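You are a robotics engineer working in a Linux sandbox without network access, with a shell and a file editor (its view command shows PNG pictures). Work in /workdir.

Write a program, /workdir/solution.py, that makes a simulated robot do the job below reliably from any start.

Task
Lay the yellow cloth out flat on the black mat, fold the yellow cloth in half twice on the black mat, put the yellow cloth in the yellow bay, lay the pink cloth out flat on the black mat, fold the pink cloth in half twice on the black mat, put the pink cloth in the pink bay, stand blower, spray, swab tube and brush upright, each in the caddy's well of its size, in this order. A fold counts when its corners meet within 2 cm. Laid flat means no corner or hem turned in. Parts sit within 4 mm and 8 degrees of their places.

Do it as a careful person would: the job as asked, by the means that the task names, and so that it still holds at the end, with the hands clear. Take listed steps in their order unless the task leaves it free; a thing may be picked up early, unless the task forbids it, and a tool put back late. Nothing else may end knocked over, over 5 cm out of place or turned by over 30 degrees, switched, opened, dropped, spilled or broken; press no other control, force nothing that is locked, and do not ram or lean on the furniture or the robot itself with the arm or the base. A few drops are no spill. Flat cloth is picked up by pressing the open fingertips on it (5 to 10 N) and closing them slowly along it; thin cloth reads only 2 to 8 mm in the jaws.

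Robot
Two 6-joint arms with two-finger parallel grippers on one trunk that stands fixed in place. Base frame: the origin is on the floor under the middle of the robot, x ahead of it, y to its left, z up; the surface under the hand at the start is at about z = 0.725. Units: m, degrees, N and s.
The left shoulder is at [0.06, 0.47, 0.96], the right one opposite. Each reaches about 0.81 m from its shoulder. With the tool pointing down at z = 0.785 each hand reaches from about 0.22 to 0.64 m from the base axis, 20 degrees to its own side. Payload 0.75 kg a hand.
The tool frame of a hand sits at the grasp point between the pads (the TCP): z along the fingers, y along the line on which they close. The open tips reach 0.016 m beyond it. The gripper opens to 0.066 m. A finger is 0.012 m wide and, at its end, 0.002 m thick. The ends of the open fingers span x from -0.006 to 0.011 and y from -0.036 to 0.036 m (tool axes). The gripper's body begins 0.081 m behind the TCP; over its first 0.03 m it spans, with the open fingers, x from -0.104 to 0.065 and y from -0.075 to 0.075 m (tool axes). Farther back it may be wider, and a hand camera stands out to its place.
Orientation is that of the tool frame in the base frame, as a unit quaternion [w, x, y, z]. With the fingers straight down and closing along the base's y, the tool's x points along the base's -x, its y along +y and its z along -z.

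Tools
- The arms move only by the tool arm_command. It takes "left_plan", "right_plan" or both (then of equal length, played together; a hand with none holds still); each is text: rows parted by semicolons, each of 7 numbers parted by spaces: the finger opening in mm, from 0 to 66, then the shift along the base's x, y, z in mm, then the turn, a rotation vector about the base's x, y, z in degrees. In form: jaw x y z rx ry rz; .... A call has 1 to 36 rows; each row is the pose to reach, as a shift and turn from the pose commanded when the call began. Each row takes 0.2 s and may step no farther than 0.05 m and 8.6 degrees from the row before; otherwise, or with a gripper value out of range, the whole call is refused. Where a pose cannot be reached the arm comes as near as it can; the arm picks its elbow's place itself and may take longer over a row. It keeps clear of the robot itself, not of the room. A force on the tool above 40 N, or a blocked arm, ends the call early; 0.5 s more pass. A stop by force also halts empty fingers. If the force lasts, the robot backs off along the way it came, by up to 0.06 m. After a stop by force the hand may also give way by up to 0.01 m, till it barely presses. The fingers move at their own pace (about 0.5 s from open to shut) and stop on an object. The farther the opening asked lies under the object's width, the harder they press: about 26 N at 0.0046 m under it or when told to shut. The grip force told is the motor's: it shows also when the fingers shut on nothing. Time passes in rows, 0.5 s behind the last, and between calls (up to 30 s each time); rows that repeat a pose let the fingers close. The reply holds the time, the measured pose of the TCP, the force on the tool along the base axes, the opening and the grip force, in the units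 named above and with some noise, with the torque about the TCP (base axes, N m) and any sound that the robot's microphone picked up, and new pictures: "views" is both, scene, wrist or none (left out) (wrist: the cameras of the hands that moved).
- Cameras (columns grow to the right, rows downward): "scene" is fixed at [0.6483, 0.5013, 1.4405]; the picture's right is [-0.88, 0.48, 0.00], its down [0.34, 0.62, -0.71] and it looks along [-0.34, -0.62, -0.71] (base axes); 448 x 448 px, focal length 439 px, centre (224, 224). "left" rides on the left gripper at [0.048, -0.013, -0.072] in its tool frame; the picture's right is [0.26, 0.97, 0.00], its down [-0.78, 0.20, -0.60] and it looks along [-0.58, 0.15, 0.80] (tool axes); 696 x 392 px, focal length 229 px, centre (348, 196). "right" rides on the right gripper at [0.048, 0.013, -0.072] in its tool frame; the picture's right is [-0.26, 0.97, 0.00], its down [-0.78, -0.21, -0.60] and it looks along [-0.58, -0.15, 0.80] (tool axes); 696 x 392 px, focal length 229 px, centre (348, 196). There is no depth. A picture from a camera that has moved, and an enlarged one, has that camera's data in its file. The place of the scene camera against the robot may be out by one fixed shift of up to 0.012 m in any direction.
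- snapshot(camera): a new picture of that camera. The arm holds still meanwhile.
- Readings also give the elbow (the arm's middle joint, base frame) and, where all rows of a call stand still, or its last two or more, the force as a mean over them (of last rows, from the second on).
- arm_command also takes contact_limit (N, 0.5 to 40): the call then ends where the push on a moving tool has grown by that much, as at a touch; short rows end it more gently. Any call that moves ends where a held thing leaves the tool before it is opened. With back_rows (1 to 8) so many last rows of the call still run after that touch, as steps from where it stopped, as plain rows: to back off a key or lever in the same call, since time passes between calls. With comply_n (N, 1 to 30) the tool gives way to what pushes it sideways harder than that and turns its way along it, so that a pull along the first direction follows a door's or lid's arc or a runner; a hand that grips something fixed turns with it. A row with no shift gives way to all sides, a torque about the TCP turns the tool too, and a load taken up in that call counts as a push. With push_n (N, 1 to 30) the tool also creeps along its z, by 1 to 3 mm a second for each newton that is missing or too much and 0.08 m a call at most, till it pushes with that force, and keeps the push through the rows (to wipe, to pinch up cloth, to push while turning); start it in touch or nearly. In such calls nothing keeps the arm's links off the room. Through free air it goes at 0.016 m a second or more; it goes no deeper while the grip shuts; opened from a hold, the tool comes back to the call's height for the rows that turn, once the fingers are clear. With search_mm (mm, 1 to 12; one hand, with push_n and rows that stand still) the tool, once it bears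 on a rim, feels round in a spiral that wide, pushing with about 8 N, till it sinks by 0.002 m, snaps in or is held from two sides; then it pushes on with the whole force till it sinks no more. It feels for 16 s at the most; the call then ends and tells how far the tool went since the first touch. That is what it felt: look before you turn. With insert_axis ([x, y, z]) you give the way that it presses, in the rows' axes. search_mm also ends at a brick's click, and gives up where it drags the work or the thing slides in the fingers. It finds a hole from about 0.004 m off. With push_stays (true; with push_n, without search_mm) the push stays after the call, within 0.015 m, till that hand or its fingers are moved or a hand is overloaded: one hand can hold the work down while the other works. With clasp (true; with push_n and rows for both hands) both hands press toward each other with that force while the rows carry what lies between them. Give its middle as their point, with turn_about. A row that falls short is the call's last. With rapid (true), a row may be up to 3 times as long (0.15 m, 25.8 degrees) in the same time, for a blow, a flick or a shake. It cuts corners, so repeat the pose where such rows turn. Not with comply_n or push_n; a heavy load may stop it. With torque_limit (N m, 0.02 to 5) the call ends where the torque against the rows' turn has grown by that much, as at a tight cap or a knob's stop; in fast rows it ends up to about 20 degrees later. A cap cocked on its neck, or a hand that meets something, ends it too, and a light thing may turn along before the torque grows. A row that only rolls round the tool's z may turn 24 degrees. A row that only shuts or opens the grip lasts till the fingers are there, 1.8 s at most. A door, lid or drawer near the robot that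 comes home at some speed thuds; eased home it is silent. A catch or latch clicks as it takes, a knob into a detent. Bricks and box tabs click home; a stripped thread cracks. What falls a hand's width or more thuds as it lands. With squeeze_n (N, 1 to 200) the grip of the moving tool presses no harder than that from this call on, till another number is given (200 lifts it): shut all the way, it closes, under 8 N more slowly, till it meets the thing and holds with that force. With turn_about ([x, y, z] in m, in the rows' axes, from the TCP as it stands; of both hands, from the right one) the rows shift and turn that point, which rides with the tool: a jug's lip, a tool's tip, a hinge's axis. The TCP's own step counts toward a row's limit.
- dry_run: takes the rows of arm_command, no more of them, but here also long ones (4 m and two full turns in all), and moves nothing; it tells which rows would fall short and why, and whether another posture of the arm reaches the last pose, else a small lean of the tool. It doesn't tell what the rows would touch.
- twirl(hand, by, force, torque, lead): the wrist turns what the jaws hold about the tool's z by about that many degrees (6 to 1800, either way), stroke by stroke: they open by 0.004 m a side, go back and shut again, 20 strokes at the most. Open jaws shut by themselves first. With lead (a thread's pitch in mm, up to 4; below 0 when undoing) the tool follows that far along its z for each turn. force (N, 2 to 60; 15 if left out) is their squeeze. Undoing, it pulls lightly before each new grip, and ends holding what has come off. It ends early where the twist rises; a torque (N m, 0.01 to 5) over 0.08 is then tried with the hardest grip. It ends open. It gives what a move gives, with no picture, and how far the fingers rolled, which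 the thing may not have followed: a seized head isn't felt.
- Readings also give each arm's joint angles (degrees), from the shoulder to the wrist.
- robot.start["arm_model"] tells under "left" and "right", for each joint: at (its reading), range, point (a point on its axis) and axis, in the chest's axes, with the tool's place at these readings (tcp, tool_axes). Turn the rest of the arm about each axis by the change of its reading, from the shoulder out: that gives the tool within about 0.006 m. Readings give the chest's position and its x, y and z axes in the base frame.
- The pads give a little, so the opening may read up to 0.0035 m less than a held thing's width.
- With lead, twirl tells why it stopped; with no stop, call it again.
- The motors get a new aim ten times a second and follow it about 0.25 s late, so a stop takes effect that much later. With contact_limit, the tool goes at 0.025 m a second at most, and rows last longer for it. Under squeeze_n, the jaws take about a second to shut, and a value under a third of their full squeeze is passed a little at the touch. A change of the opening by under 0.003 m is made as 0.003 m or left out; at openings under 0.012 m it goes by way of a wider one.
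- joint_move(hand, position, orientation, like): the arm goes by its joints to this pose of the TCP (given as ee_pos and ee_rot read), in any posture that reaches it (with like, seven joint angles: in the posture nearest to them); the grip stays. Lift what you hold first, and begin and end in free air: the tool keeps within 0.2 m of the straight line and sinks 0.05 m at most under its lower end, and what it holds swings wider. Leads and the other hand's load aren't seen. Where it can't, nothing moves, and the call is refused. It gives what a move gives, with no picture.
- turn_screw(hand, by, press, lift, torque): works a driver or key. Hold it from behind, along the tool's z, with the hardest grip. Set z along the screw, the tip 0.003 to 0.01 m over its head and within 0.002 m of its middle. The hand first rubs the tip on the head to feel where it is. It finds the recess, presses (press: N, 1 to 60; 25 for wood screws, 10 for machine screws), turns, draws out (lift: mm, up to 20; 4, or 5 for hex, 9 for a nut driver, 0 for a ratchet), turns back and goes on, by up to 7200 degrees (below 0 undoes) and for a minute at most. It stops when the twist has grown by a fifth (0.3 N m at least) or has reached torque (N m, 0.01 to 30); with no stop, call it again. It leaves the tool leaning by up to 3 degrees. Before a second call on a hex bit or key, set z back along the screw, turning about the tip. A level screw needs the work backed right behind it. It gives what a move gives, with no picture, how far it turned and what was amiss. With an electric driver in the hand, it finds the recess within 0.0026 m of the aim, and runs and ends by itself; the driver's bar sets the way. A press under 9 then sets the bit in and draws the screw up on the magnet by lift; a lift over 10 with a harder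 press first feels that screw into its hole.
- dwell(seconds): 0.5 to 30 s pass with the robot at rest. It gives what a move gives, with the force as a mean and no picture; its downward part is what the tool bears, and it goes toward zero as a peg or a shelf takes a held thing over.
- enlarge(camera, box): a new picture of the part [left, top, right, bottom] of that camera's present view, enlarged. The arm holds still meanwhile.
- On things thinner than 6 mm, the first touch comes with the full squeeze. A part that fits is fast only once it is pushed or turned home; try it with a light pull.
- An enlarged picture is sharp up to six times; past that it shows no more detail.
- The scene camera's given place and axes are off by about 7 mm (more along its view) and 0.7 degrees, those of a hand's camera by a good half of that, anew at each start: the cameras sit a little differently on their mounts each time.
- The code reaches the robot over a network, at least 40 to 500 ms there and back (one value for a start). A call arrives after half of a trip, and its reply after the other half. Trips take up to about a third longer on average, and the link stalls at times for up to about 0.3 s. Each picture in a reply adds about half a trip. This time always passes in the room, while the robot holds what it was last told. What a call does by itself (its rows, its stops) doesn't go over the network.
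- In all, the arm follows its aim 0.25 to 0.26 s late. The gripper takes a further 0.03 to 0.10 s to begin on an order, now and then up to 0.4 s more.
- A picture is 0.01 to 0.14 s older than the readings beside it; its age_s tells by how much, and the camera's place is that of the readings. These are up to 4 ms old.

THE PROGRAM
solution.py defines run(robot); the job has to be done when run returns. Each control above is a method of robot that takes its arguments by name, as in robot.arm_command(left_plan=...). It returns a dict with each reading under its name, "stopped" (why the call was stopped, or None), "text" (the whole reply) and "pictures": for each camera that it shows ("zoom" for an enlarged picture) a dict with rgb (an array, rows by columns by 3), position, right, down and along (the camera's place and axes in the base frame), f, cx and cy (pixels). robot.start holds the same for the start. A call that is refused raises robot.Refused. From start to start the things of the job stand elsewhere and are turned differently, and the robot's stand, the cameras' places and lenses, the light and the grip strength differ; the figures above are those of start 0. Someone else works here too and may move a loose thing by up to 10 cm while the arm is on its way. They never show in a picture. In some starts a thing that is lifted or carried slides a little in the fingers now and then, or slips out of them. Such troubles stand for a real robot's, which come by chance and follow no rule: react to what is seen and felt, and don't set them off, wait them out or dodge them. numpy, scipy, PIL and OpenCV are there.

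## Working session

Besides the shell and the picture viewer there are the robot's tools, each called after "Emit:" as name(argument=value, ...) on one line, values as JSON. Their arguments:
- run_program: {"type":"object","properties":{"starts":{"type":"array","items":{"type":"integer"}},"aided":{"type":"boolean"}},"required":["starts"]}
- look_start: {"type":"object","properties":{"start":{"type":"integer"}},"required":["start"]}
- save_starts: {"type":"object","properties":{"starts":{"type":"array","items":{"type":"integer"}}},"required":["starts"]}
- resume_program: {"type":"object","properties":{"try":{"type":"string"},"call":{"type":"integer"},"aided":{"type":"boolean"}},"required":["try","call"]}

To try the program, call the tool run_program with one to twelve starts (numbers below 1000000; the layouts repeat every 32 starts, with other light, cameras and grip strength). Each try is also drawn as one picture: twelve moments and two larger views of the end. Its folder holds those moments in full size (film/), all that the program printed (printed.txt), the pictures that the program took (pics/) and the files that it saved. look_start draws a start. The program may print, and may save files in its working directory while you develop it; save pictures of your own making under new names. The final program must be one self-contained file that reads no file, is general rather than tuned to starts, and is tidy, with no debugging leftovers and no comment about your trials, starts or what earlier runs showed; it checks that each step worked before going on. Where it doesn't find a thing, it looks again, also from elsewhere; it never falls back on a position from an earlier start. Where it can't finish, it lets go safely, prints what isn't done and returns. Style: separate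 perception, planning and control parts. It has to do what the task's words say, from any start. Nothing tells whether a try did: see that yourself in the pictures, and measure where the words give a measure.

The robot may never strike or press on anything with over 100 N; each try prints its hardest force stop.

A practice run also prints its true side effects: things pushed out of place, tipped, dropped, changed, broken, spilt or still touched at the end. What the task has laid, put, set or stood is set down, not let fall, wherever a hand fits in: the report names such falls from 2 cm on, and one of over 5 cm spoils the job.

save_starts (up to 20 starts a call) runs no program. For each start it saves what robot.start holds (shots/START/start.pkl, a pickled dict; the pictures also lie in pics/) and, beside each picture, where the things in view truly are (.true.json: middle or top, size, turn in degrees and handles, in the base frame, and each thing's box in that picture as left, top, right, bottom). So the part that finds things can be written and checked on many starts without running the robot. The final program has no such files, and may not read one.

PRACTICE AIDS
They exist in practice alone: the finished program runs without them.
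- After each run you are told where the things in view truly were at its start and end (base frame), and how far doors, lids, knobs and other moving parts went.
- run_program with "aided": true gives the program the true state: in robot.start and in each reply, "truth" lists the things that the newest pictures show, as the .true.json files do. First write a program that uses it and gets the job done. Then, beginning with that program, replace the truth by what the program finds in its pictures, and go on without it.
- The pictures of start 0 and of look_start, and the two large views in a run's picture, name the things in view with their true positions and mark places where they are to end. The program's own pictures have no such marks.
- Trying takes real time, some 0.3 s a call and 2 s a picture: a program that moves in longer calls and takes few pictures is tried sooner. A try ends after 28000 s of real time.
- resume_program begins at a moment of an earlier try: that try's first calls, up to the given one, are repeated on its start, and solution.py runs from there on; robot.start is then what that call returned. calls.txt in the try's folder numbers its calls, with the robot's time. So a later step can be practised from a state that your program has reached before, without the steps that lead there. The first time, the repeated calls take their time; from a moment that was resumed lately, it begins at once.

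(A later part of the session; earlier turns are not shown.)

Emit:
run_program(starts=[1100,1101,1102,1103,1104,1105,1106,1107,1108,1109,1110,1111], aided=true)

```text
start 1100: the program ran to its end; ended at 668 s after 346 calls; force stops 1, the hardest at 40 N; side effects: none; picture: runs/084_start1100/film.png
truly, at the start (base frame, m): yellow cloth middle [0.483, 0.14, 0.74], its own corners [[0.381, 0.099, 0.726], [0.451, 0.147, 0.726], [0.557, 0.076, 0.727], [0.478, 0.23, 0.727]], 29% lying open; black mat top [0.45, -0.1, 0.727], turned -90.0 degrees; yellow bay top [0.396, -0.37, 0.729], turned -90.0 degrees; pink cloth middle [0.42, 0.264, 0.741], its own corners [[0.429, 0.337, 0.726], [0.504, 0.282, 0.726], [0.403, 0.32, 0.729], [0.329, 0.294, 0.726]], 27% lying open; pink bay top [0.564, -0.37, 0.729], turned -90.0 degrees; air blower middle [0.34, -0.566, 0.777], turned -23.0 degrees; screen spray middle [0.666, -0.568, 0.777], turned -28.0 degrees; swab tube middle [0.572, -0.577, 0.764], turned 156.0 degrees; dusting brush middle [0.455, -0.54, 0.769], turned -109.0 degrees
truly, at the end (base frame, m): yellow cloth middle [0.384, -0.368, 0.734], its own corners [[0.438, -0.308, 0.733], [0.429, -0.307, 0.749], [0.423, -0.288, 0.741], [0.44, -0.31, 0.735]], 26% lying open; black mat top [0.45, -0.1, 0.727], turned -90.0 degrees; yellow bay top [0.396, -0.37, 0.729], turned -90.0 degrees; pink cloth middle [0.429, -0.043, 0.731], its own corners [[0.353, -0.019, 0.729], [0.318, -0.177, 0.728], [0.542, -0.157, 0.728], [0.525, 0.089, 0.726]], 84% lying open; pink bay top [0.564, -0.37, 0.729], turned -90.0 degrees; air blower middle [0.34, -0.566, 0.777], turned -23.0 degrees; screen spray middle [0.666, -0.568, 0.777], turned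 -28.0 degrees; swab tube middle [0.572, -0.577, 0.764], turned 156.0 degrees; dusting brush middle [0.455, -0.54, 0.769], turned -109.0 degrees; array drive middle [0.365, 0.473, 0.783], turned -90.0 degrees; array drive middle [0.365, 0.501, 0.783], turned -90.0 degrees; array drive middle [0.365, 0.529, 0.783], turned -90.0 degrees; array drive middle [0.365, 0.557, 0.783], turned -90.0 degrees; drive rack middle [0.365, 0.515, 0.74], turned -90.0 degrees; memory module middle [0.484, 0.459, 0.748], turned -90.0 degrees; controller card middle [0.518, 0.538, 0.76], turned -90.0 degrees

start 1101: the program ran to its end; ended at 619 s after 310 calls; force stops 0; side effects: none; picture: runs/084_start1101/film.png
truly, at the start (base frame, m): yellow cloth middle [0.433, 0.14, 0.74], its own corners [[0.331, 0.099, 0.726], [0.401, 0.147, 0.726], [0.507, 0.076, 0.727], [0.428, 0.23, 0.727]], 29% lying open; black mat top [0.4, -0.1, 0.727], turned -90.0 degrees; yellow bay top [0.346, -0.37, 0.729], turned -90.0 degrees; pink cloth middle [0.37, 0.263, 0.741], its own corners [[0.379, 0.337, 0.726], [0.454, 0.282, 0.726], [0.353, 0.32, 0.729], [0.279, 0.294, 0.726]], 27% lying open; pink bay top [0.514, -0.37, 0.729], turned -90.0 degrees; air blower middle [0.326, -0.569, 0.777], turned 165.0 degrees; screen spray middle [0.449, -0.595, 0.777], turned -116.0 degrees; swab tube middle [0.551, -0.581, 0.764], turned -5.0 degrees; dusting brush middle [0.481, -0.538, 0.769], turned -103.0 degrees; cleaning caddy middle [0.43, -0.396, 0.739], turned -90.0 degrees
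truly, at the end (base frame, m): yellow cloth middle [0.389, -0.092, 0.729], its own corners [[0.527, 0.023, 0.729], [0.496, -0.228, 0.741], [0.258, -0.209, 0.728], [0.276, 0.045, 0.737]], 98% lying open; black mat top [0.4, -0.1, 0.727], turned -90.0 degrees; yellow bay top [0.346, -0.37, 0.729], turned -90.0 degrees; pink cloth middle [0.37, 0.263, 0.741], its own corners [[0.379, 0.337, 0.726], [0.455, 0.282, 0.726], [0.353, 0.32, 0.729], [0.279, 0.294, 0.726]], 27% lying open; pink bay top [0.514, -0.37, 0.729], turned -90.0 degrees; air blower middle [0.326, -0.569, 0.777], turned 165.0 degrees; screen spray middle [0.449, -0.595, 0.777], turned -116.0 degrees; swab tube middle [0.551, -0.581, 0.764], turned -5.0 degrees; dusting brush middle [0.481, -0.538, 0.769], turned -103.0 degrees; cleaning caddy middle [0.43, -0.396, 0.739], turned -90.0 degrees

start 1102: the program ran to its end; ended at 601 s after 372 calls; force stops 0; side effects: none; picture: runs/084_start1102/film.png
truly, at the start (base frame, m): yellow cloth middle [0.483, 0.09, 0.74], its own corners [[0.381, 0.049, 0.726], [0.451, 0.097, 0.726], [0.557, 0.026, 0.727], [0.478, 0.18, 0.727]], 29% lying open; black mat top [0.45, -0.15, 0.727], turned -90.0 degrees; yellow bay top [0.396, -0.42, 0.729], turned -90.0 degrees; pink cloth middle [0.42, 0.214, 0.741], its own corners [[0.429, 0.287, 0.726], [0.504, 0.232, 0.726], [0.403, 0.27, 0.729], [0.329, 0.244, 0.726]], 27% lying open; pink bay top [0.564, -0.42, 0.729], turned -90.0 degrees; air blower middle [0.365, -0.61, 0.777], turned 153.0 degrees; screen spray middle [0.648, -0.592, 0.777], turned 15.0 degrees; swab tube middle [0.427, -0.605, 0.764], turned 116.0 degrees; dusting brush middle [0.484, -0.608, 0.769], turned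 -99.0 degrees; cleaning caddy middle [0.48, -0.445, 0.739], turned -90.0 degrees
truly, at the end (base frame, m): yellow cloth middle [0.445, -0.14, 0.73], its own corners [[0.327, -0.274, 0.732], [0.55, -0.243, 0.748], [0.555, -0.004, 0.736], [0.322, -0.02, 0.728]], 92% lying open; black mat top [0.45, -0.15, 0.727], turned -90.0 degrees; yellow bay top [0.396, -0.42, 0.729], turned -90.0 degrees; pink cloth middle [0.42, 0.214, 0.741], its own corners [[0.429, 0.287, 0.726], [0.504, 0.232, 0.726], [0.403, 0.27, 0.729], [0.329, 0.244, 0.726]], 27% lying open; pink bay top [0.564, -0.42, 0.729], turned -90.0 degrees; air blower middle [0.365, -0.61, 0.777], turned 153.0 degrees; screen spray middle [0.648, -0.592, 0.777], turned 15.0 degrees; swab tube middle [0.427, -0.605, 0.764], turned 116.0 degrees; dusting brush middle [0.484, -0.608, 0.769], turned -99.0 degrees; array drive middle [0.365, 0.479, 0.783], turned -90.0 degrees; array drive middle [0.365, 0.507, 0.783], turned -90.0 degrees; array drive middle [0.365, 0.451, 0.783], turned -90.0 degrees; array drive middle [0.365, 0.423, 0.783], turned -90.0 degrees; drive rack middle [0.365, 0.465, 0.74], turned -90.0 degrees; memory module middle [0.484, 0.491, 0.748], turned -90.0 degrees; controller card middle [0.518, 0.488, 0.76], turned -90.0 degrees

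start 1103: the program ran to its end; ended at 632 s after 353 calls; force stops 0; side effects: none; picture: runs/084_start1103/film.png
truly, at the start (base frame, m): yellow cloth middle [0.483, 0.14, 0.74], its own corners [[0.381, 0.099, 0.726], [0.451, 0.147, 0.726], [0.557, 0.076, 0.727], [0.478, 0.23, 0.727]], 29% lying open; black mat top [0.45, -0.1, 0.727], turned -90.0 degrees; yellow bay top [0.396, -0.37, 0.729], turned -90.0 degrees; pink cloth middle [0.42, 0.264, 0.741], its own corners [[0.429, 0.337, 0.726], [0.504, 0.282, 0.726], [0.403, 0.32, 0.729], [0.329, 0.294, 0.726]], 27% lying open; pink bay top [0.564, -0.37, 0.729], turned -90.0 degrees; air blower middle [0.307, -0.555, 0.777], turned 134.0 degrees; screen spray middle [0.415, -0.555, 0.777], turned -82.0 degrees; swab tube middle [0.683, -0.561, 0.764], turned -157.0 degrees; dusting brush middle [0.538, -0.546, 0.769], turned -123.0 degrees; cleaning caddy middle [0.48, -0.395, 0.739], turned -90.0 degrees
truly, at the end (base frame, m): yellow cloth middle [0.575, 0.04, 0.73], its own corners [[0.63, -0.133, 0.738], [0.429, -0.005, 0.728], [0.555, 0.212, 0.726], [0.547, 0.083, 0.726]], 71% lying open; black mat top [0.45, -0.1, 0.727], turned -90.0 degrees; yellow bay top [0.396, -0.37, 0.729], turned -90.0 degrees; pink cloth middle [0.42, 0.264, 0.741], its own corners [[0.429, 0.337, 0.726], [0.505, 0.282, 0.726], [0.403, 0.32, 0.729], [0.329, 0.294, 0.726]], 27% lying open; air blower middle [0.307, -0.555, 0.777], turned 134.0 degrees; swab tube middle [0.683, -0.561, 0.764], turned -157.0 degrees; dusting brush middle [0.538, -0.546, 0.769], turned -123.0 degrees; cleaning caddy middle [0.48, -0.395, 0.739], turned -90.0 degrees; card rack middle [0.54, 0.5, 0.738], turned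 -90.0 degrees; array drive middle [0.365, 0.473, 0.783], turned -90.0 degrees; drive rack middle [0.365, 0.515, 0.74], turned -90.0 degrees

start 1104: the program ran to its end; ended at 620 s after 371 calls; force stops 1, the hardest at 40 N; side effects: none; picture: runs/084_start1104/film.png
truly, at the start (base frame, m): yellow cloth middle [0.483, 0.14, 0.74], its own corners [[0.381, 0.099, 0.726], [0.451, 0.147, 0.726], [0.557, 0.076, 0.727], [0.478, 0.23, 0.727]], 29% lying open; black mat top [0.45, -0.1, 0.727], turned -90.0 degrees; yellow bay top [0.396, -0.37, 0.729], turned -90.0 degrees; pink cloth middle [0.42, 0.263, 0.741], its own corners [[0.429, 0.337, 0.726], [0.504, 0.282, 0.726], [0.403, 0.32, 0.729], [0.329, 0.294, 0.726]], 27% lying open; pink bay top [0.564, -0.37, 0.729], turned -90.0 degrees; air blower middle [0.332, -0.515, 0.777], turned -90.0 degrees; screen spray middle [0.358, -0.579, 0.777], turned -52.0 degrees; swab tube middle [0.457, -0.572, 0.764], turned 60.0 degrees; dusting brush middle [0.508, -0.539, 0.769], turned -119.0 degrees; cleaning caddy middle [0.48, -0.396, 0.739], turned -90.0 degrees
truly, at the end (base frame, m): yellow cloth middle [0.43, -0.066, 0.73], its own corners [[0.542, -0.203, 0.728], [0.552, 0.045, 0.742], [0.34, 0.049, 0.728], [0.299, -0.172, 0.74]], 91% lying open; black mat top [0.45, -0.1, 0.727], turned -90.0 degrees; yellow bay top [0.396, -0.37, 0.729], turned -90.0 degrees; pink cloth middle [0.42, 0.263, 0.741], its own corners [[0.429, 0.337, 0.726], [0.507, 0.281, 0.726], [0.404, 0.319, 0.729], [0.329, 0.294, 0.726]], 27% lying open; pink bay top [0.564, -0.37, 0.729], turned -90.0 degrees; air blower middle [0.332, -0.515, 0.777], turned -90.0 degrees; screen spray middle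 [0.358, -0.579, 0.777], turned -52.0 degrees; swab tube middle [0.457, -0.572, 0.764], turned 60.0 degrees; dusting brush middle [0.508, -0.539, 0.769], turned -119.0 degrees; cleaning caddy middle [0.48, -0.396, 0.739], turned -90.0 degrees; memory module middle [0.484, 0.459, 0.748], turned -90.0 degrees; boot stick middle [0.52, 0.458, 0.753], turned -90.0 degrees; array drive middle [0.365, 0.473, 0.783], turned -90.0 degrees; cooling fan middle [0.562, 0.461, 0.763], turned -90.0 degrees

start 1105: the program ran to its end; ended at 607 s after 302 calls; force stops 0; side effects: none; picture: runs/084_start1105/film.png
truly, at the start (base frame, m): yellow cloth middle [0.483, 0.14, 0.74], its own corners [[0.381, 0.099, 0.726], [0.451, 0.147, 0.726], [0.557, 0.076, 0.727], [0.478, 0.23, 0.727]], 29% lying open; black mat top [0.45, -0.1, 0.727], turned -90.0 degrees; yellow bay top [0.396, -0.37, 0.729], turned -90.0 degrees; pink cloth middle [0.42, 0.263, 0.741], its own corners [[0.429, 0.337, 0.726], [0.504, 0.282, 0.726], [0.403, 0.32, 0.729], [0.329, 0.294, 0.726]], 27% lying open; pink bay top [0.564, -0.37, 0.729], turned -90.0 degrees; air blower middle [0.327, -0.517, 0.777], turned -91.0 degrees; screen spray middle [0.348, -0.588, 0.777], turned -5.0 degrees; swab tube middle [0.54, -0.575, 0.764], turned 122.0 degrees; dusting brush middle [0.411, -0.581, 0.769], turned -123.0 degrees; cleaning caddy middle [0.48, -0.396, 0.739], turned -90.0 degrees
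truly, at the end (base frame, m): yellow cloth middle [0.439, -0.077, 0.73], its own corners [[0.317, -0.205, 0.732], [0.321, 0.04, 0.728], [0.568, 0.045, 0.731], [0.544, -0.199, 0.739]], 93% lying open; black mat top [0.45, -0.1, 0.727], turned -90.0 degrees; pink cloth middle [0.42, 0.263, 0.741], its own corners [[0.429, 0.337, 0.726], [0.504, 0.282, 0.726], [0.403, 0.32, 0.729], [0.329, 0.294, 0.726]], 27% lying open; pink bay top [0.564, -0.37, 0.729], turned -90.0 degrees; air blower middle [0.327, -0.517, 0.777], turned -91.0 degrees; swab tube middle [0.54, -0.575, 0.764], turned 122.0 degrees; dusting brush middle [0.411, -0.581, 0.769], turned -123.0 degrees; cleaning caddy middle [0.48, -0.396, 0.739], turned -90.0 degrees; array drive middle [0.365, 0.473, 0.783], turned -90.0 degrees; memory module middle [0.484, 0.459, 0.748], turned -90.0 degrees; boot stick middle [0.52, 0.458, 0.753], turned -90.0 degrees; array drive middle [0.365, 0.501, 0.783], turned -90.0 degrees; cooling fan middle [0.562, 0.461, 0.763], turned -90.0 degrees; drive rack middle [0.365, 0.515, 0.74], turned -90.0 degrees; array drive middle [0.365, 0.529, 0.783], turned -90.0 degrees

start 1106: the program ran to its end; ended at 601 s after 349 calls; force stops 0; side effects: none; picture: runs/084_start1106/film.png
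truly, at the start (base frame, m): yellow cloth middle [0.433, 0.09, 0.74], its own corners [[0.331, 0.049, 0.726], [0.401, 0.097, 0.726], [0.507, 0.026, 0.727], [0.428, 0.18, 0.727]], 29% lying open; black mat top [0.4, -0.15, 0.727], turned -90.0 degrees; yellow bay top [0.346, -0.42, 0.729], turned -90.0 degrees; pink cloth middle [0.37, 0.214, 0.741], its own corners [[0.379, 0.287, 0.726], [0.454, 0.232, 0.726], [0.353, 0.27, 0.729], [0.279, 0.244, 0.726]], 27% lying open; pink bay top [0.514, -0.42, 0.729], turned -90.0 degrees; air blower middle [0.248, -0.629, 0.777], turned -172.0 degrees; screen spray middle [0.403, -0.623, 0.777], turned -133.0 degrees; swab tube middle [0.641, -0.552, 0.764], turned -66.0 degrees; dusting brush middle [0.492, -0.621, 0.769], turned -80.0 degrees; cleaning caddy middle [0.43, -0.445, 0.739], turned -90.0 degrees
truly, at the end (base frame, m): yellow cloth middle [0.399, -0.133, 0.729], its own corners [[0.275, -0.006, 0.738], [0.278, -0.258, 0.743], [0.519, -0.258, 0.745], [0.516, -0.009, 0.743]], 97% lying open; black mat top [0.4, -0.15, 0.727], turned -90.0 degrees; yellow bay top [0.346, -0.42, 0.729], turned -90.0 degrees; pink cloth middle [0.37, 0.213, 0.741], its own corners [[0.379, 0.287, 0.726], [0.457, 0.232, 0.726], [0.353, 0.27, 0.729], [0.279, 0.244, 0.726]], 27% lying open; pink bay top [0.514, -0.42, 0.729], turned -90.0 degrees; air blower middle [0.248, -0.629, 0.777], turned -172.0 degrees; screen spray middle [0.403, -0.623, 0.777], turned -133.0 degrees; swab tube middle [0.641, -0.552, 0.764], turned -66.0 degrees; dusting brush middle [0.492, -0.621, 0.769], turned -80.0 degrees; cleaning caddy middle [0.43, -0.445, 0.739], turned -90.0 degrees; array drive middle [0.315, 0.479, 0.783], turned -90.0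 degrees; array drive middle [0.315, 0.507, 0.783], turned -90.0 degrees; array drive middle [0.315, 0.451, 0.783], turned -90.0 degrees; array drive middle [0.315, 0.423, 0.783], turned -90.0 degrees; controller card middle [0.468, 0.488, 0.76], turned -90.0 degrees; cooling fan middle [0.512, 0.489, 0.763], turned -90.0 degrees

start 1107: the program ran to its end; ended at 631 s after 388 calls; force stops 0; side effects: none; picture: runs/084_start1107/film.png
truly, at the start (base frame, m): yellow cloth middle [0.483, 0.14, 0.74], its own corners [[0.381, 0.099, 0.726], [0.451, 0.147, 0.726], [0.557, 0.076, 0.727], [0.478, 0.23, 0.727]], 29% lying open; black mat top [0.45, -0.1, 0.727], turned -90.0 degrees; yellow bay top [0.396, -0.37, 0.729], turned -90.0 degrees; pink cloth middle [0.42, 0.264, 0.741], its own corners [[0.429, 0.337, 0.726], [0.504, 0.282, 0.726], [0.403, 0.32, 0.729], [0.329, 0.294, 0.726]], 27% lying open; pink bay top [0.564, -0.37, 0.729], turned -90.0 degrees; air blower middle [0.517, -0.611, 0.777], turned -146.0 degrees; screen spray middle [0.416, -0.595, 0.777], turned 68.0 degrees; swab tube middle [0.66, -0.566, 0.764], turned -39.0 degrees; dusting brush middle [0.524, -0.547, 0.769], turned -63.0 degrees; cleaning caddy middle [0.48, -0.395, 0.739], turned -90.0 degrees
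truly, at the end (base frame, m): yellow cloth middle [0.393, -0.372, 0.734], its own corners [[0.456, -0.329, 0.732], [0.446, -0.32, 0.733], [0.452, -0.306, 0.741], [0.444, -0.293, 0.734]], 27% lying open; black mat top [0.45, -0.1, 0.727], turned -90.0 degrees; yellow bay top [0.396, -0.37, 0.729], turned -90.0 degrees; pink cloth middle [0.488, -0.014, 0.731], its own corners [[0.552, 0.045, 0.736], [0.546, 0.048, 0.737], [0.541, 0.05, 0.735], [0.552, 0.043, 0.729]], 27% lying open; pink bay top [0.564, -0.37, 0.729], turned -90.0 degrees; air blower middle [0.517, -0.611, 0.777], turned -146.0 degrees; screen spray middle [0.416, -0.595, 0.777], turned 68.0 degrees; swab tube middle [0.66, -0.566, 0.764], turned -39.0 degrees; dusting brush middle [0.524, -0.547, 0.769], turned -63.0 degrees; cleaning caddy middle [0.48, -0.395, 0.739], turned -90.0 degrees

start 1108: the program ran to its end; ended at 624 s after 371 calls; force stops 1, the hardest at 40 N; side effects: none; picture: runs/084_start1108/film.png
truly, at the start (base frame, m): yellow cloth middle [0.483, 0.14, 0.74], its own corners [[0.381, 0.099, 0.726], [0.451, 0.147, 0.726], [0.557, 0.076, 0.727], [0.478, 0.23, 0.727]], 29% lying open; black mat top [0.45, -0.1, 0.727], turned -90.0 degrees; yellow bay top [0.396, -0.37, 0.729], turned -90.0 degrees; pink cloth middle [0.42, 0.263, 0.741], its own corners [[0.429, 0.337, 0.726], [0.504, 0.282, 0.726], [0.403, 0.32, 0.729], [0.329, 0.294, 0.726]], 27% lying open; pink bay top [0.564, -0.37, 0.729], turned -90.0 degrees; air blower middle [0.332, -0.515, 0.777], turned -90.0 degrees; screen spray middle [0.4, -0.566, 0.777], turned -149.0 degrees; swab tube middle [0.315, -0.573, 0.764], turned 38.0 degrees; dusting brush middle [0.615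, -0.562, 0.769], turned -103.0 degrees; cleaning caddy middle [0.48, -0.396, 0.739], turned -90.0 degrees
truly, at the end (base frame, m): yellow cloth middle [0.404, -0.021, 0.732], its own corners [[0.461, 0.042, 0.744], [0.463, 0.038, 0.731], [0.461, 0.043, 0.733], [0.463, 0.034, 0.733]], 26% lying open; black mat top [0.45, -0.1, 0.727], turned -90.0 degrees; yellow bay top [0.396, -0.37, 0.729], turned -90.0 degrees; pink cloth middle [0.42, 0.263, 0.741], its own corners [[0.429, 0.337, 0.726], [0.504, 0.282, 0.726], [0.403, 0.32, 0.729], [0.329, 0.294, 0.726]], 27% lying open; pink bay top [0.564, -0.37, 0.729], turned -90.0 degrees; air blower middle [0.332, -0.515, 0.777], turned -90.0 degrees; screen spray middle [0.4, -0.566, 0.777], turned -149.0 degrees; swab tube middle [0.315, -0.573, 0.764], turned 38.0 degrees; dusting brush middle [0.615, -0.562, 0.769], turned -103.0 degrees; cleaning caddy middle [0.48, -0.396, 0.739], turned -90.0 degrees

start 1109: the program ran to its end; ended at 604 s after 337 calls; force stops 0; side effects: none; picture: runs/084_start1109/film.png
truly, at the start (base frame, m): yellow cloth middle [0.433, 0.09, 0.74], its own corners [[0.331, 0.049, 0.726], [0.401, 0.097, 0.726], [0.507, 0.026, 0.727], [0.428, 0.18, 0.727]], 29% lying open; black mat top [0.4, -0.15, 0.727], turned -90.0 degrees; yellow bay top [0.346, -0.42, 0.729], turned -90.0 degrees; pink cloth middle [0.37, 0.213, 0.741], its own corners [[0.379, 0.287, 0.726], [0.454, 0.232, 0.726], [0.353, 0.27, 0.729], [0.279, 0.244, 0.726]], 27% lying open; pink bay top [0.514, -0.42, 0.729], turned -90.0 degrees; air blower middle [0.339, -0.61, 0.777], turned -25.0 degrees; screen spray middle [0.419, -0.604, 0.777], turned -114.0 degrees; swab tube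 middle [0.274, -0.608, 0.764], turned -178.0 degrees; dusting brush middle [0.547, -0.617, 0.769], turned -76.0 degrees; cleaning caddy middle [0.43, -0.446, 0.739], turned -90.0 degrees
truly, at the end (base frame, m): yellow cloth middle [0.378, -0.119, 0.732], its own corners [[0.269, -0.248, 0.728], [0.269, -0.001, 0.739], [0.474, 0.011, 0.731], [0.476, -0.22, 0.728]], 85% lying open; black mat top [0.4, -0.15, 0.727], turned -90.0 degrees; yellow bay top [0.346, -0.42, 0.729], turned -90.0 degrees; pink cloth middle [0.37, 0.213, 0.741], its own corners [[0.379, 0.287, 0.726], [0.455, 0.232, 0.726], [0.353, 0.27, 0.729], [0.279, 0.244, 0.726]], 27% lying open; pink bay top [0.514, -0.42, 0.729], turned -90.0 degrees; air blower middle [0.339, -0.61, 0.777], turned -25.0 degrees; screen spray middle [0.419, -0.604, 0.777], turned -114.0 degrees; swab tube middle [0.274, -0.608, 0.764], turned -178.0 degrees; dusting brush middle [0.547, -0.617, 0.769], turned -76.0 degrees; cleaning caddy middle [0.43, -0.446, 0.739], turned -90.0 degrees; array drive middle [0.315, 0.479, 0.783], turned -90.0 degrees; array drive middle [0.315, 0.507, 0.783], turned -90.0 degrees; array drive middle [0.315, 0.451, 0.783], turned -90.0 degrees; array drive middle [0.315, 0.423, 0.783], turned -90.0 degrees; controller card middle [0.468, 0.488, 0.76], turned -90.0 degrees; memory module middle [0.434, 0.491, 0.748], turned -90.0 degrees

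start 1110: the program ran to its end; ended at 617 s after 369 calls; force stops 0; side effects: none; picture: runs/084_start1110/film.png
truly, at the start (base frame, m): yellow cloth middle [0.483, 0.14, 0.74], its own corners [[0.381, 0.099, 0.726], [0.451, 0.147, 0.726], [0.557, 0.076, 0.727], [0.478, 0.23, 0.727]], 29% lying open; black mat top [0.45, -0.1, 0.727], turned -90.0 degrees; yellow bay top [0.396, -0.37, 0.729], turned -90.0 degrees; pink cloth middle [0.42, 0.263, 0.741], its own corners [[0.429, 0.337, 0.726], [0.504, 0.282, 0.726], [0.403, 0.32, 0.729], [0.329, 0.294, 0.726]], 27% lying open; pink bay top [0.564, -0.37, 0.729], turned -90.0 degrees; air blower middle [0.36, -0.557, 0.777], turned -25.0 degrees; screen spray middle [0.619, -0.565, 0.777], turned 17.0 degrees; swab tube middle [0.444, -0.58, 0.764], turned 89.0 degrees; dusting brush middle [0.494, -0.547, 0.769], turned -111.0 degrees; cleaning caddy middle [0.48, -0.396, 0.739], turned -90.0 degrees
truly, at the end (base frame, m): yellow cloth middle [0.389, -0.361, 0.733], its own corners [[0.442, -0.301, 0.738], [0.434, -0.288, 0.732], [0.439, -0.289, 0.731], [0.444, -0.297, 0.73]], 27% lying open; black mat top [0.45, -0.1, 0.727], turned -90.0 degrees; yellow bay top [0.396, -0.37, 0.729], turned -90.0 degrees; pink cloth middle [0.568, -0.01, 0.731], its own corners [[0.492, 0.133, 0.726], [0.646, 0.052, 0.726], [0.683, -0.055, 0.731], [0.467, -0.049, 0.728]], 58% lying open; pink bay top [0.564, -0.37, 0.729], turned -90.0 degrees; air blower middle [0.36, -0.557, 0.777], turned -25.0 degrees; screen spray middle [0.619, -0.565, 0.777], turned 17.0 degrees; swab tube middle [0.444, -0.58, 0.764], turned 89.0 degrees; dusting brush middle [0.494, -0.547, 0.769], turned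 -111.0 degrees; cleaning caddy middle [0.48, -0.396, 0.739], turned -90.0 degrees; memory module middle [0.484, 0.459, 0.748], turned -90.0 degrees; card rack middle [0.54, 0.5, 0.738], turned -90.0 degrees; controller card middle [0.518, 0.538, 0.76], turned -90.0 degrees; array drive middle [0.365, 0.473, 0.783], turned -90.0 degrees; array drive middle [0.365, 0.501, 0.783], turned -90.0 degrees; drive rack middle [0.365, 0.515, 0.74], turned -90.0 degrees

start 1111: the program ran to its end; ended at 655 s after 386 calls; force stops 0; side effects: none; picture: runs/084_start1111/film.png
truly, at the start (base frame, m): yellow cloth middle [0.483, 0.14, 0.74], its own corners [[0.381, 0.099, 0.726], [0.451, 0.147, 0.726], [0.557, 0.076, 0.727], [0.478, 0.23, 0.727]], 29% lying open; black mat top [0.45, -0.1, 0.727], turned -90.0 degrees; yellow bay top [0.396, -0.37, 0.729], turned -90.0 degrees; pink cloth middle [0.42, 0.264, 0.741], its own corners [[0.429, 0.337, 0.726], [0.504, 0.282, 0.726], [0.403, 0.32, 0.729], [0.329, 0.294, 0.726]], 27% lying open; pink bay top [0.564, -0.37, 0.729], turned -90.0 degrees; air blower middle [0.317, -0.554, 0.777], turned -20.0 degrees; screen spray middle [0.398, -0.578, 0.777], turned 0.0 degrees; swab tube middle [0.465, -0.599, 0.764], turned -38.0 degrees; dusting brush middle [0.542, -0.559, 0.769], turned -81.0 degrees; cleaning caddy middle [0.48, -0.395, 0.739], turned -90.0 degrees
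truly, at the end (base frame, m): yellow cloth middle [0.391, -0.372, 0.734], its own corners [[0.445, -0.307, 0.735], [0.444, -0.303, 0.733], [0.446, -0.305, 0.732], [0.446, -0.309, 0.73]], 26% lying open; black mat top [0.45, -0.1, 0.727], turned -90.0 degrees; yellow bay top [0.396, -0.37, 0.729], turned -90.0 degrees; pink cloth middle [0.424, -0.035, 0.73], its own corners [[0.326, -0.017, 0.728], [0.315, -0.172, 0.732], [0.567, -0.136, 0.728], [0.486, 0.073, 0.726]], 85% lying open; pink bay top [0.564, -0.37, 0.729], turned -90.0 degrees; air blower middle [0.317, -0.554, 0.777], turned -20.0 degrees; screen spray middle [0.398, -0.578, 0.777], turned 0.0 degrees; swab tube middle [0.465, -0.599, 0.764], turned -38.0 degrees; dusting brush middle [0.542, -0.559, 0.769], turned -81.0 degrees; array drive middle [0.365, 0.473, 0.783], turned -90.0 degrees; drive rack middle [0.365, 0.515, 0.74], turned -90.0 degrees; card rack middle [0.54, 0.5, 0.738], turned -90.0 degrees; cleaning caddy middle [0.48, -0.395, 0.739], turned -90.0 degrees
```

```bash
cd /workdir; python3 dev/tr.py 084
```

```text
1100  44:y28>R(3.1,3.4)!left 73:y44>R(1.2,1.9) 96:y66>H(1.9,1.9)In 124:y97i0/11 136:y96i1/9 148:y96=9>FOLD1 163:y50[[2,-2,3],[12,-14,11]] REL33/34 190:y27 REL29/30 REL26/27 REL27/28 221:p27>D(2.4) 238:p46>H(8.4,2.2)In 267:p68>H!F(3.1,4.3)In!reach 297:p78i0/49,1/29,1/26,1/25,1/22,1/22 UNFINISHED
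1101  44:y28>D(1.9) 60:y50>R(2.4,2.6) 82:y49>R(1.7,3.1) 108:y57>R(2.4,2.2) 126:y79>H(1.9,2.2)In 155:y88i0/32,1/22,1/21,1/21 191:y92i0/19,1/15,1/11,1/13 224:y95=18>H(2.6,2.6)In 252:y86>H(1.9,2.9)In 282:y96i0/17,0/10,0/14 UNFINISHED
1102 !reach!reach 89:y28>R!reachmiss!reach 100:y30>R(3.4,4.2) 125:y42>R(2.7,3.8) 149:y38>R(1.9,3.4) 172:y48>R(7.6,4.9) 192:y56>R(2.3,2.3) 209:y72>H(1.9,2.7)In 235:y94i0/34,1/9 258:y95i0/21 267:y97=16>H(1.5,2.7)Out 290:y94i0/37 299:y95i0/23 308:y96=30>H(2.7,2.7)Out 332:y89i0/27,0/14,1/11,1/9,1/10 UNFINISHED
1103  44:y28>R(4.6,7.6) 67:y50>R(7.6,2.8) 87:y78>H(1.6,2.3)In 115:y94i0/26,1/21,1/10 146:y95i=9>FOLD1 168:y49[[4,3,5],[0,10,12]] 174:y49[[4,3,5],[0,10,12]]>R(3.0,2.3) 193:y91>H(2.1,2.5)In 224:y95i0/24,0/12 244:y94i=24>H(3.0,1.4)Out 276:y92i1/9 287:y94i=7>FOLD1 307:y50[[-11,-10,7],[7,-19,9]] 313:y50[[-11,-10,7],[7,-19,9]]>R(2.8,3.9)!left 332:y33[[6,-20,8],[25,22,3]]>R(2.5,3.0) UNFINISHED
1104  44:y28>R!reach!reach(3.2,3.7) 73:y44>Rmiss 86:y44>R(4.6,3.2) 106:y35>R(3.7,1.7) 131:y32>D(7.8) 146:y40>R(2.4,2.6) 169:y70>H(2.4,2.4)In 196:y75>R(2.9,1.9) 216:y75>H(2.4,1.9)In 246:y89i0/25,0/13,1/10 273:y90i1/21,0/9,1/10,1/10 309:y92=19>H!F(2.4,12.1)Out 335:y90i1/24,0/12,0/11,1/11 UNFINISHED
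1105  44:y28>R(1.8,4.0) 70:y49>R(3.2,2.2) 92:y69>H(2.2,2.5)In 116:y85i1/32,0/32,1/28,0/42,0/11 160:y90i1/25,0/11,1/9,1/16 198:y92=25>H(2.5,2.5)In 225:y75>H(2.5,6.1)In 255:y75>R(2.9,7.6) 275:y84>H(1.8,2.5)In UNFINISHED
1106  44:y28>R(3.9,3.6) 67:y38>R(2.3,4.2) 90:y57>H(7.3,2.6)In 122:y84i1/27,0/14,1/18,1/17,1/17,1/16 168:y90i0/19,1/11,1/10 194:y95=20>H(2.1,2.3)Out 222:y93i0/18,0/12,0/12 244:y97i0/11 254:y97=11>FOLD1 270:y53[[-7,-19,14],[24,-20,15]] 272:y53[[-7,-19,14],[24,-20,15]]>R(1.8,2.1) 292:y94>H(1.8,1.8)In 326:y94i0/17,1/10 342:y96i0/12 UNFINISHED
1107  44:y28>D(2.7) 63:y49>R(1.8,3.3) 85:y72>R(1.8,2.4) 105:y84>H(2.7,1.8)In 133:y97i0/17 142:y99i0/12 151:y100=11>FOLD1 169:y51[[2,3,4],[-11,-2,2]] REL36/37 199:y28 REL38/39 REL28/31 REL37/38 230:p27>D(2.1) 246:p41>R(2.1,1.8) 269:p64>R(2.4,1.8) 289:p78>H(2.1,2.1)In 315:p87i1/31,1/21,1/31 343:p97i=8>FOLD1 357:p52[[0,0,0],[0,1,11]] REL10/13 UNFINISHED
1108  44:y28>R(3.5,3.3) 65:y44>R(1.1,2.2) 85:y88>H(2.0,2.2)In 113:y84i0/51,1/21 131:y86i0/44,1/34,1/22 155:y88=40>H(2.6,2.2)In 184:y91>H!F(2.0,2.4)In 214:y86i1/33,1/36,1/22,0/12 248:y91i1/20,0/10,1/17 274:y90=20>H(2.2,7.3)Out 305:y94i0/22,1/9 326:y96i=8>FOLD1 344:y50[[-4,5,13],[0,9,16]] REL13/28 UNFINISHED
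1109  44:y28>R(3.2,1.9) 72:y49>R(2.9,3.1) 93:y78>H(1.7,2.6)In 122:y85i1/44,1/37,0/11 150:y86i1/32,0/29,1/12 174:y87=44>H(2.9,2.6)Out 203:y80i1/44,0/47,1/32,0/16,1/16,1/13 253:y92i0/36,0/12=54>R(1.5,2.6) 274:y79>H(2.6,2.4)In 301:y82i1/38,1/39,1/39,0/24 UNFINISHED
1110  44:y28>R(1.9,3.4) 70:y45>R(1.9,2.7) 89:y66>H(1.9,2.7)In 116:y89i1/32,1/20,1/34,1/19 151:y89i1/30 163:y91=27>H(2.3,3.4)Out 190:y96i0/27 199:y96i0/13 210:y97=12>FOLD1 228:y50[[-4,1,12],[-9,5,17]] REL11/16 257:y26 REL9/13 REL19/20 REL15/16 287:p27>D(2.7) 307:p42>R(2.3,3.0) 328:p49>R(2.7,2.3) 348:p43>R(1.9,3.8) UNFINISHED
1111  44:y28>R(5.5,2.7) 66:y41>R(2.0,3.5) 86:y70>H(2.7,2.7)In 115:y85i1/40,0/24,0/18,1/30 150:y87i1/26,0/34,0/19,0/11,1/25 184:y90=28>H(2.3,2.0)In 211:y95i0/10 222:y95i=5>FOLD1 236:y50[[-1,2,6],[-7,0,22]] REL12/14 269:y27 REL14/14 REL12/13 REL6/7 300:p27>D(2.3) 316:p46>H(2.7,2.3)In 341:p77i0/54,0/40,1/32,0/40,1/20,1/13 UNFINISHED
```

```bash
cd /workdir; cat dev/mont.py; ls runs/084_start1105/d | head -50; cat dev/crop.py
```

```text
"""mont.py size cols RUN:n,n,... : the planning picture at those calls"""
import cv2,glob,numpy as np,sys
H=int(sys.argv[1]); cols=int(sys.argv[2]); ims=[]
for a in sys.argv[3:]:
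    r,ns=a.split(':')
    for n in ns.split(','):
        for f in sorted(glob.glob(f'/workdir/runs/{r.replace("_","_start")}/d/{int(n):03d}_*.png'))[-1:]:
            im=cv2.imread(f); im=np.clip(im*1.3,0,255).astype(np.uint8); m=min(im.shape[:2]); im=cv2.resize(im[:m,:m],(H,H),interpolation=cv2.INTER_AREA)
            cv2.putText(im,r[-3:]+' '+f.split('/')[-1][:-4],(2,11),0,0.45,(255,255,0),1); ims.append(im)
while len(ims)%cols: ims.append(np.zeros((H,H,3),np.uint8))
cv2.imwrite('/workdir/view/a.png',np.vstack([np.hstack(ims[i:i+cols]) for i in range(0,len(ims),cols)]))
044_see.pkl
044_spread.png
068_hidden.png
070_see.pkl
070_spread.png
092_see.pkl
092_spread.png
116_iron.png
116_see.pkl
160_iron.png
160_see.pkl
198_see.pkl
198_spread.png
225_see.pkl
225_spread.png
255_see.pkl
255_spread.png
275_see.pkl
275_spread.png
"""crop.py mm_per_px cols pkl... : rectified crops around the cloth"""
import sys,glob; sys.path.insert(0,'/workdir/dev')
from sol import *
step=float(sys.argv[1]); cols=int(sys.argv[2]); ims=[]; half=float(os.environ.get('HALF',0.15))
for a in sys.argv[3:]:
  for f in sorted(glob.glob('/workdir/runs/'+a+'*.pkl')):
    z,g,T=dload(f)[:3]; best=None
    for col in ('yellow','pink'):
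        S=cloth_silhouette(z,col,g)
        if S and (best is None or norm(S.centre-(g.low+g.high)/2)<norm(best.centre-(g.low+g.high)/2)): best=S; colour=col
    G=Grid(best.centre-half,best.centre+half,step/1000); im,k=G.sample(z,z.rgb,CLOTH_Z); n=int(2000*half/step)-1
    im=np.clip(im*(200/np.percentile(im.max(2)[G.sample(z,colour_strength(z.rgb,colour),CLOTH_Z)[0]>0.2],80)),0,255).astype(np.uint8)
    t=T.get(colour+' cloth')
    if t:
        c=np.array(t['own_corners']); x,y,a=z.calibration.values['mat','place']; c[:,:2]=(c[:,:2]-T['black mat']['top'][:2])@about_z(np.degrees(a))[:2,:2].T+[x,y]
        for p in c: u=G.cells(p)[::-1].round().astype(int); cv2.circle(im,tuple(map(int,u)),3,(0,255,0),1); cv2.putText(im,'%d'%round(1000*p[2]-727),tuple(map(int,u+[-14,-4])),0,0.4,(0,255,255),1)
    cv2.putText(im,f.split('_start')[1].replace('/d/',' ')[:-4]+(' %.2f'%t['lies_open'] if t else ''),(2,12),0,0.45,(0,255,255),1); ims.append(im[:n,:n])
while len(ims)%cols: ims.append(ims[0]*0)
cv2.imwrite('/workdir/view/a.png',np.vstack([np.hstack(ims[i:i+cols]) for i in range(0,len(ims),cols)])[...,::-1])
```

```bash
cd /workdir; python3 dev/mont.py 330 4 084_1101:126,155 084_1105:92,116 084_1106:90,122 084_1108:85,113 084_1109:93,122 084_1110:89,116 084_1111:86,115 084_1107:105,133
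```

```text
(no output)
```

View /workdir/view/a.png

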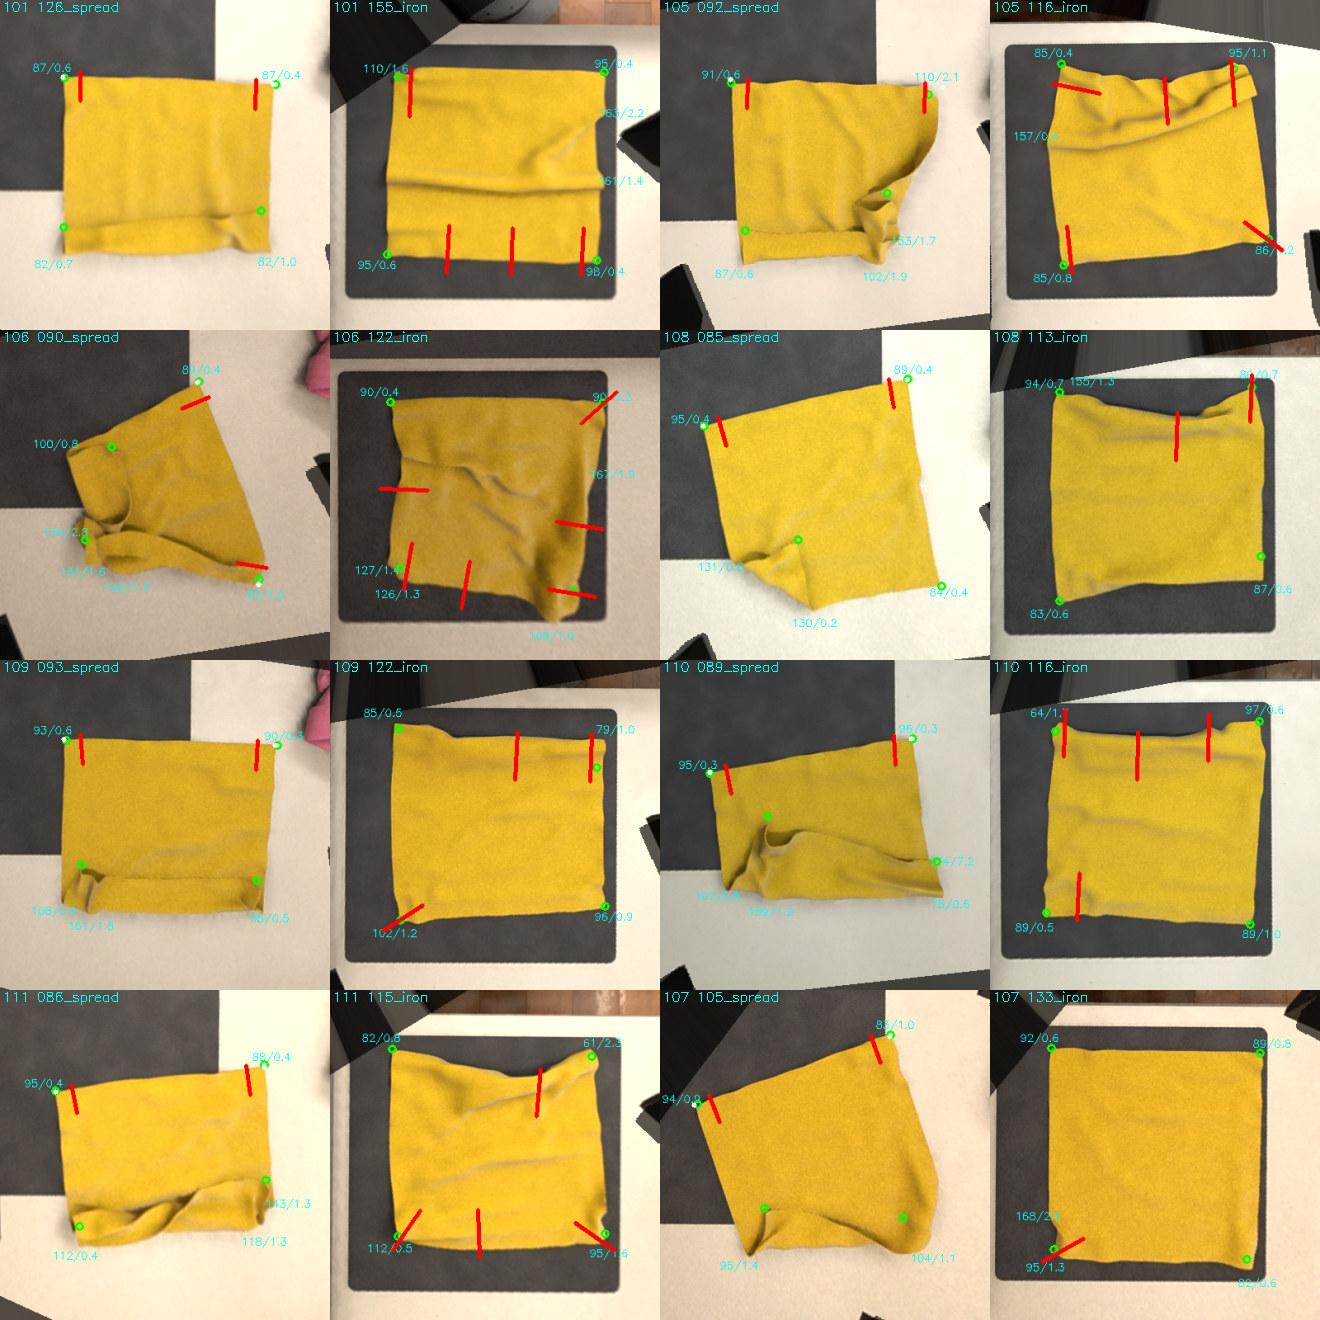

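```bash
cd /workdir; grep -n "def mat_lay" -A 10 dev/src_080/c_planning2.py dev/src_075/c_planning2.py; ls runs/081_start900; grep -n "def mat_lay" -A 10 runs/081_start900/*.py | head -20; python3 dev/tr.py 081
```

```text
dev/src_080/c_planning2.py:276:def mat_lay(table, length):
dev/src_080/c_planning2.py-277-    """Trails a cloth that hangs from one hem out over the mat, square with it. Its lower hem
dev/src_080/c_planning2.py-278-    touches down while the hands already move, so that it stays behind."""
dev/src_080/c_planning2.py-279-    bearing, hanging = heading(table.mat.R[:, 1]), CLOTH_SIDE - 0.026
dev/src_080/c_planning2.py-280-    near = max(-0.022, 0.41 - table.mat.p[0]) - CLOTH_SIDE / 2
dev/src_080/c_planning2.py-281-    ways = [[*table.on_mat(max(near + x, 0.25 - table.mat.p[0]), 0.022), MAT_Z + z, bearing, length, 0.0]
dev/src_080/c_planning2.py-282-            for x, z in ((-0.05, hanging + 0.07), (-0.038, hanging + 0.034), (0.012, hanging + 0.008), (hanging, 0.016))]
dev/src_080/c_planning2.py-283-    return [np.array(way) for way in ways[:-1]] + between(*ways[-2:], 6)
dev/src_080/c_planning2.py-284-
dev/src_080/c_planning2.py-285-
dev/src_080/c_planning2.py-286-def hem_grasps(table, hand, shape, handle, hem, history):
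--
dev/src_075/c_planning2.py:265:def mat_lay(table, length):
dev/src_075/c_planning2.py-266-    """Trails a cloth that hangs from one hem out over the mat, square with it. Its lower hem
dev/src_075/c_planning2.py-267-    touches down while the hands already move, so that it stays behind."""
dev/src_075/c_planning2.py-268-    bearing, hanging = heading(table.mat.R[:, 1]), CLOTH_SIDE - 0.026
dev/src_075/c_planning2.py-269-    near = max(-0.022, 0.41 - table.mat.p[0]) - CLOTH_SIDE / 2
dev/src_075/c_planning2.py-270-    ways = [[*table.on_mat(max(near + x, 0.25 - table.mat.p[0]), 0.022), MAT_Z + z, bearing, length, 0.0]
dev/src_075/c_planning2.py-271-            for x, z in ((-0.05, hanging + 0.07), (-0.038, hanging + 0.034), (0.012, hanging + 0.008), (hanging, 0.016))]
dev/src_075/c_planning2.py-272-    return [np.array(way) for way in ways[:-1]] + between(*ways[-2:], 6)
dev/src_075/c_planning2.py-273-
dev/src_075/c_planning2.py-274-
dev/src_075/c_planning2.py-275-def hem_grasps(table, hand, shape, handle, hem, history):
calls.txt
ck
d
dbg.txt
film
film.png
log.pkl
pics
printed.txt
solution.py
1270:def mat_lay(table, length, way):
1271-    """Trails a cloth that hangs from one hem over the mat, square with it: outward if `way` is 1,
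1272-    inward if it is -1. Its lower hem touches down while the hands already move, so that it stays behind."""
1273-    bearing, hanging = heading(table.mat.R[:, 1]), CLOTH_SIDE - 0.026
1274-    landing = max(-0.018, 0.41 - table.mat.p[0]) - way * CLOTH_SIDE / 2
1275-    states = [[*table.on_mat(max(landing + way * x, 0.25 - table.mat.p[0]), 0.022), MAT_Z + z, bearing, length, 0.0]
1276-              for x, z in ((-0.05, hanging + 0.07), (-0.038, hanging + 0.034), (0.012, hanging + 0.008), (hanging, 0.016))]
1277-    return [np.array(state) for state in states[:-1]] + between(*states[-2:], 6)
1278-
1279-
1280-def hem_grasps(table, hand, shape, handle, hem, history):
900  44:y28>R(3.3,9.2) 66:y41>R(2.6,4.1) 86:y53>R(2.2,1.5) 105:y81>H(2.2,2.2)In 134:y95i0/15,0/9,0/9 158:y95i0/10 169:y96=12>H(1.9,2.2)In 198:y97>H(2.6,2.2)In 226:y90>H(8.5,1.9)In 252:y99i0/12,0/10 267:y99i=8>FOLD1 283:y50[[4,6,6],[-2,1,16]] REL13/23 313:y26 REL8/20 REL24/27 UNFINISHED
901  44:y28>R(7.0,7.8) 68:y46>R(7.2,2.0) 91:y93>H(2.0,1.8)In 122:y90i1/31,0/15,1/24,1/10 157:y93i1/24,0/12 175:y94=17>H(1.8,3.2)Out 207:y97i0/14,0/9 230:y98i=8>H(2.4,1.8)In 255:y91i1/31,0/14,0/12,1/14 290:y94i1/13 299:y95=12>H(2.0,1.8)In UNFINISHED
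902  44:y28>R(2.5,4.3) 70:y49>R(1.8,7.6) 90:y95>H(2.5,2.5)In 118:y98i0/13 127:y99i=10>H(2.2,2.2)In 152:y99i0/10,0/11 170:y100i=8>R(2.5,2.5) 191:y95>H(2.5,2.2)In 217:y91i1/23,1/18,1/16 240:y95i0/10,0/10,1/10=19>H(1.8,2.2)In 271:y99i0/9 283:y99i=5>H!F(2.2,2.5)In 311:y94>H!F(1.8,2.5)In 340:y98i0/14,0/10 UNFINISHED
903  44:y28>R(4.7,8.2) 68:y46>R(2.0,2.0)!left 89:y49>R(3.1,3.5) 111:y62>R(1.6,3.1) 135:y67>R(2.0,1.6) 156:y83>R(2.3,2.7) 176:y81>R(2.0,2.0) 196:y77>H(3.5,2.3)In 220:y88i0/24,1/18,1/18,1/14,1/15,1/10 272:y90i0/18,1/16,1/10,1/11 308:y90=23>R(2.0,1.6) 324:y90>R(2.3,8.6) 345:y90>R(2.7,2.7) UNFINISHED
904  44:y28>R(7.8,2.3) 65:y40>R(8.1,1.8) 87:y77>H(1.8,2.6)In 115:y94i0/15,0/12,0/9 143:y96i=12>H(2.6,2.1)Out 167:y93i0/15,0/14 185:y95i0/10 193:y95=9>FOLD1 207:y51[[0,7,9],[-6,2,12]] REL26/28 238:y27 REL22/24 REL29/29 259:p27>D(2.1) 275:p56>R(2.1,2.6) 297:p69>R(1.8,2.1) UNFINISHED
905  44:y28>Rmiss 59:y34>D(1.5) 75:y44>H(3.7,2.2)In 103:y48>R(2.8,2.5) 124:y84>H(2.2,1.9)In 153:y95>R(2.8,1.9) 175:y98>R!left(0.0,2.2)miss 191:y95>R(8.7,9.6) 214:y86>R(2.2,1.9) 233:y76>D(1.9) 246:y54>R(2.2,2.8) 269:y76>R(2.2,3.1) 291:y70>R(2.2,3.1) 312:y69>R(3.1,2.8) UNFINISHED
906  44:y28>R(3.9,2.4) 69:y46>R(1.8,2.4) 90:y84>H(1.8,2.4)In 119:y87i0/20,1/26,1/24,1/10,1/14 159:y91i1/17,0/13,0/9,1/11,1/11 200:y95=12>H(1.8,7.2)In 230:y95i1/11 243:y95i=8>FOLD1 256:y50[[6,-4,4],[-20,-5,1]] 258:y50[[6,-4,4],[-20,-5,1]]>Rmiss 273:y50[[-3,-3,6],[-21,-4,2]]>Rmiss 287:y50[[-5,-7,3],[-23,-7,2]]>R(0.0,2.4)miss 301:y50[[0,-18,3],[0,0,0]]>R(0.3,2.7)miss 314:y50[[-5,-15,3],[-29,-13,1]]>D(2.4) UNFINISHED
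907  44:y28>R(7.1,8.4) 67:y54>R(3.1,2.5) 87:y53>R(1.9,2.2) 106:y78>H(2.2,2.5)In 134:y98i0/12 143:y98i=8>FOLD1 160:y50[[4,0,6],[13,8,6]] REL29/29 192:y26 REL18/19 REL12/16 213:p27>D!F(2.5) 232:p44>H(2.8,2.2)In 260:p76>R(10.2,3.1) 283:p60>H(1.5,1.9)In 310:p98i0/14 321:p99i=8>FOLD1 UNFINISHED
908  44:y28>R(3.4,4.1) 71:y45>R(0.0,3.7)miss 85:y44>R(2.0,2.4) 103:y69>H(2.7,2.4)In 131:y91i0/32,0/15,1/19 158:y92i1/17,1/17 176:y91=23>H(2.7,2.0)In 208:y89>R!F(2.7,1.7) 229:y66>H(2.0,2.0)In 258:y90i1/35,0/29,1/19 287:y91i1/29,1/11 308:y93=33>H(2.0,7.1)Out UNFINISHED
909  44:y28>R(2.9,8.5) 66:y45>R(1.9,3.2) 86:y55>R(2.2,2.0)!left 107:y38>H(3.1,3.0)In 134:y73i0/66,1/44,1/37,1/44,1/36,0/12,1/21 194:y75i0/62,1/54,1/39,1/15=62>H(3.0,2.4)In 218:y86>H(1.8,2.2)In 248:y87>R(2.3,1.6) 270:y80>H!left(0.2,2.0)miss 287:y76>Hmiss 299:y73>D(1.8) 316:y44>R(3.0,2.3) 339:y46>R(5.4,1.9) UNFINISHED
910  44:y28>R(7.3,4.2) 65:y55>H!left(0.4,2.5)miss 81:y54>H(1.1,2.5)In 106:y96i0/20,1/17 124:y98i0/15 137:y99=13>H!F(1.9,2.5)Out 169:y96i0/14,0/9 185:y98i=6>FOLD1 202:y51[[0,11,5],[-32,-8,5]] REL29/34 230:y27 REL29/32 REL24/29 248:p27>D(2.7) 266:p46>R(2.3,3.2) 290:p73>H(1.9,2.1)In 318:p100i=8>FOLD1 UNFINISHED
911  44:y28>R(2.4,4.0) 69:y51>Rmiss 82:y51>R(2.0,2.0) 100:y37>R(2.4,2.8) 125:y67>Rmiss 137:y67>Rmiss 149:y68>R(2.4,2.4) 166:y81>H(2.4,2.0)In 199:y95i0/20,0/11 216:y99i=18>H(2.4,2.0)In 246:y96>H!F(2.4,2.0)In 277:y86i1/45,1/39,0/19,0/13,1/17,1/9 UNFINISHED
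```

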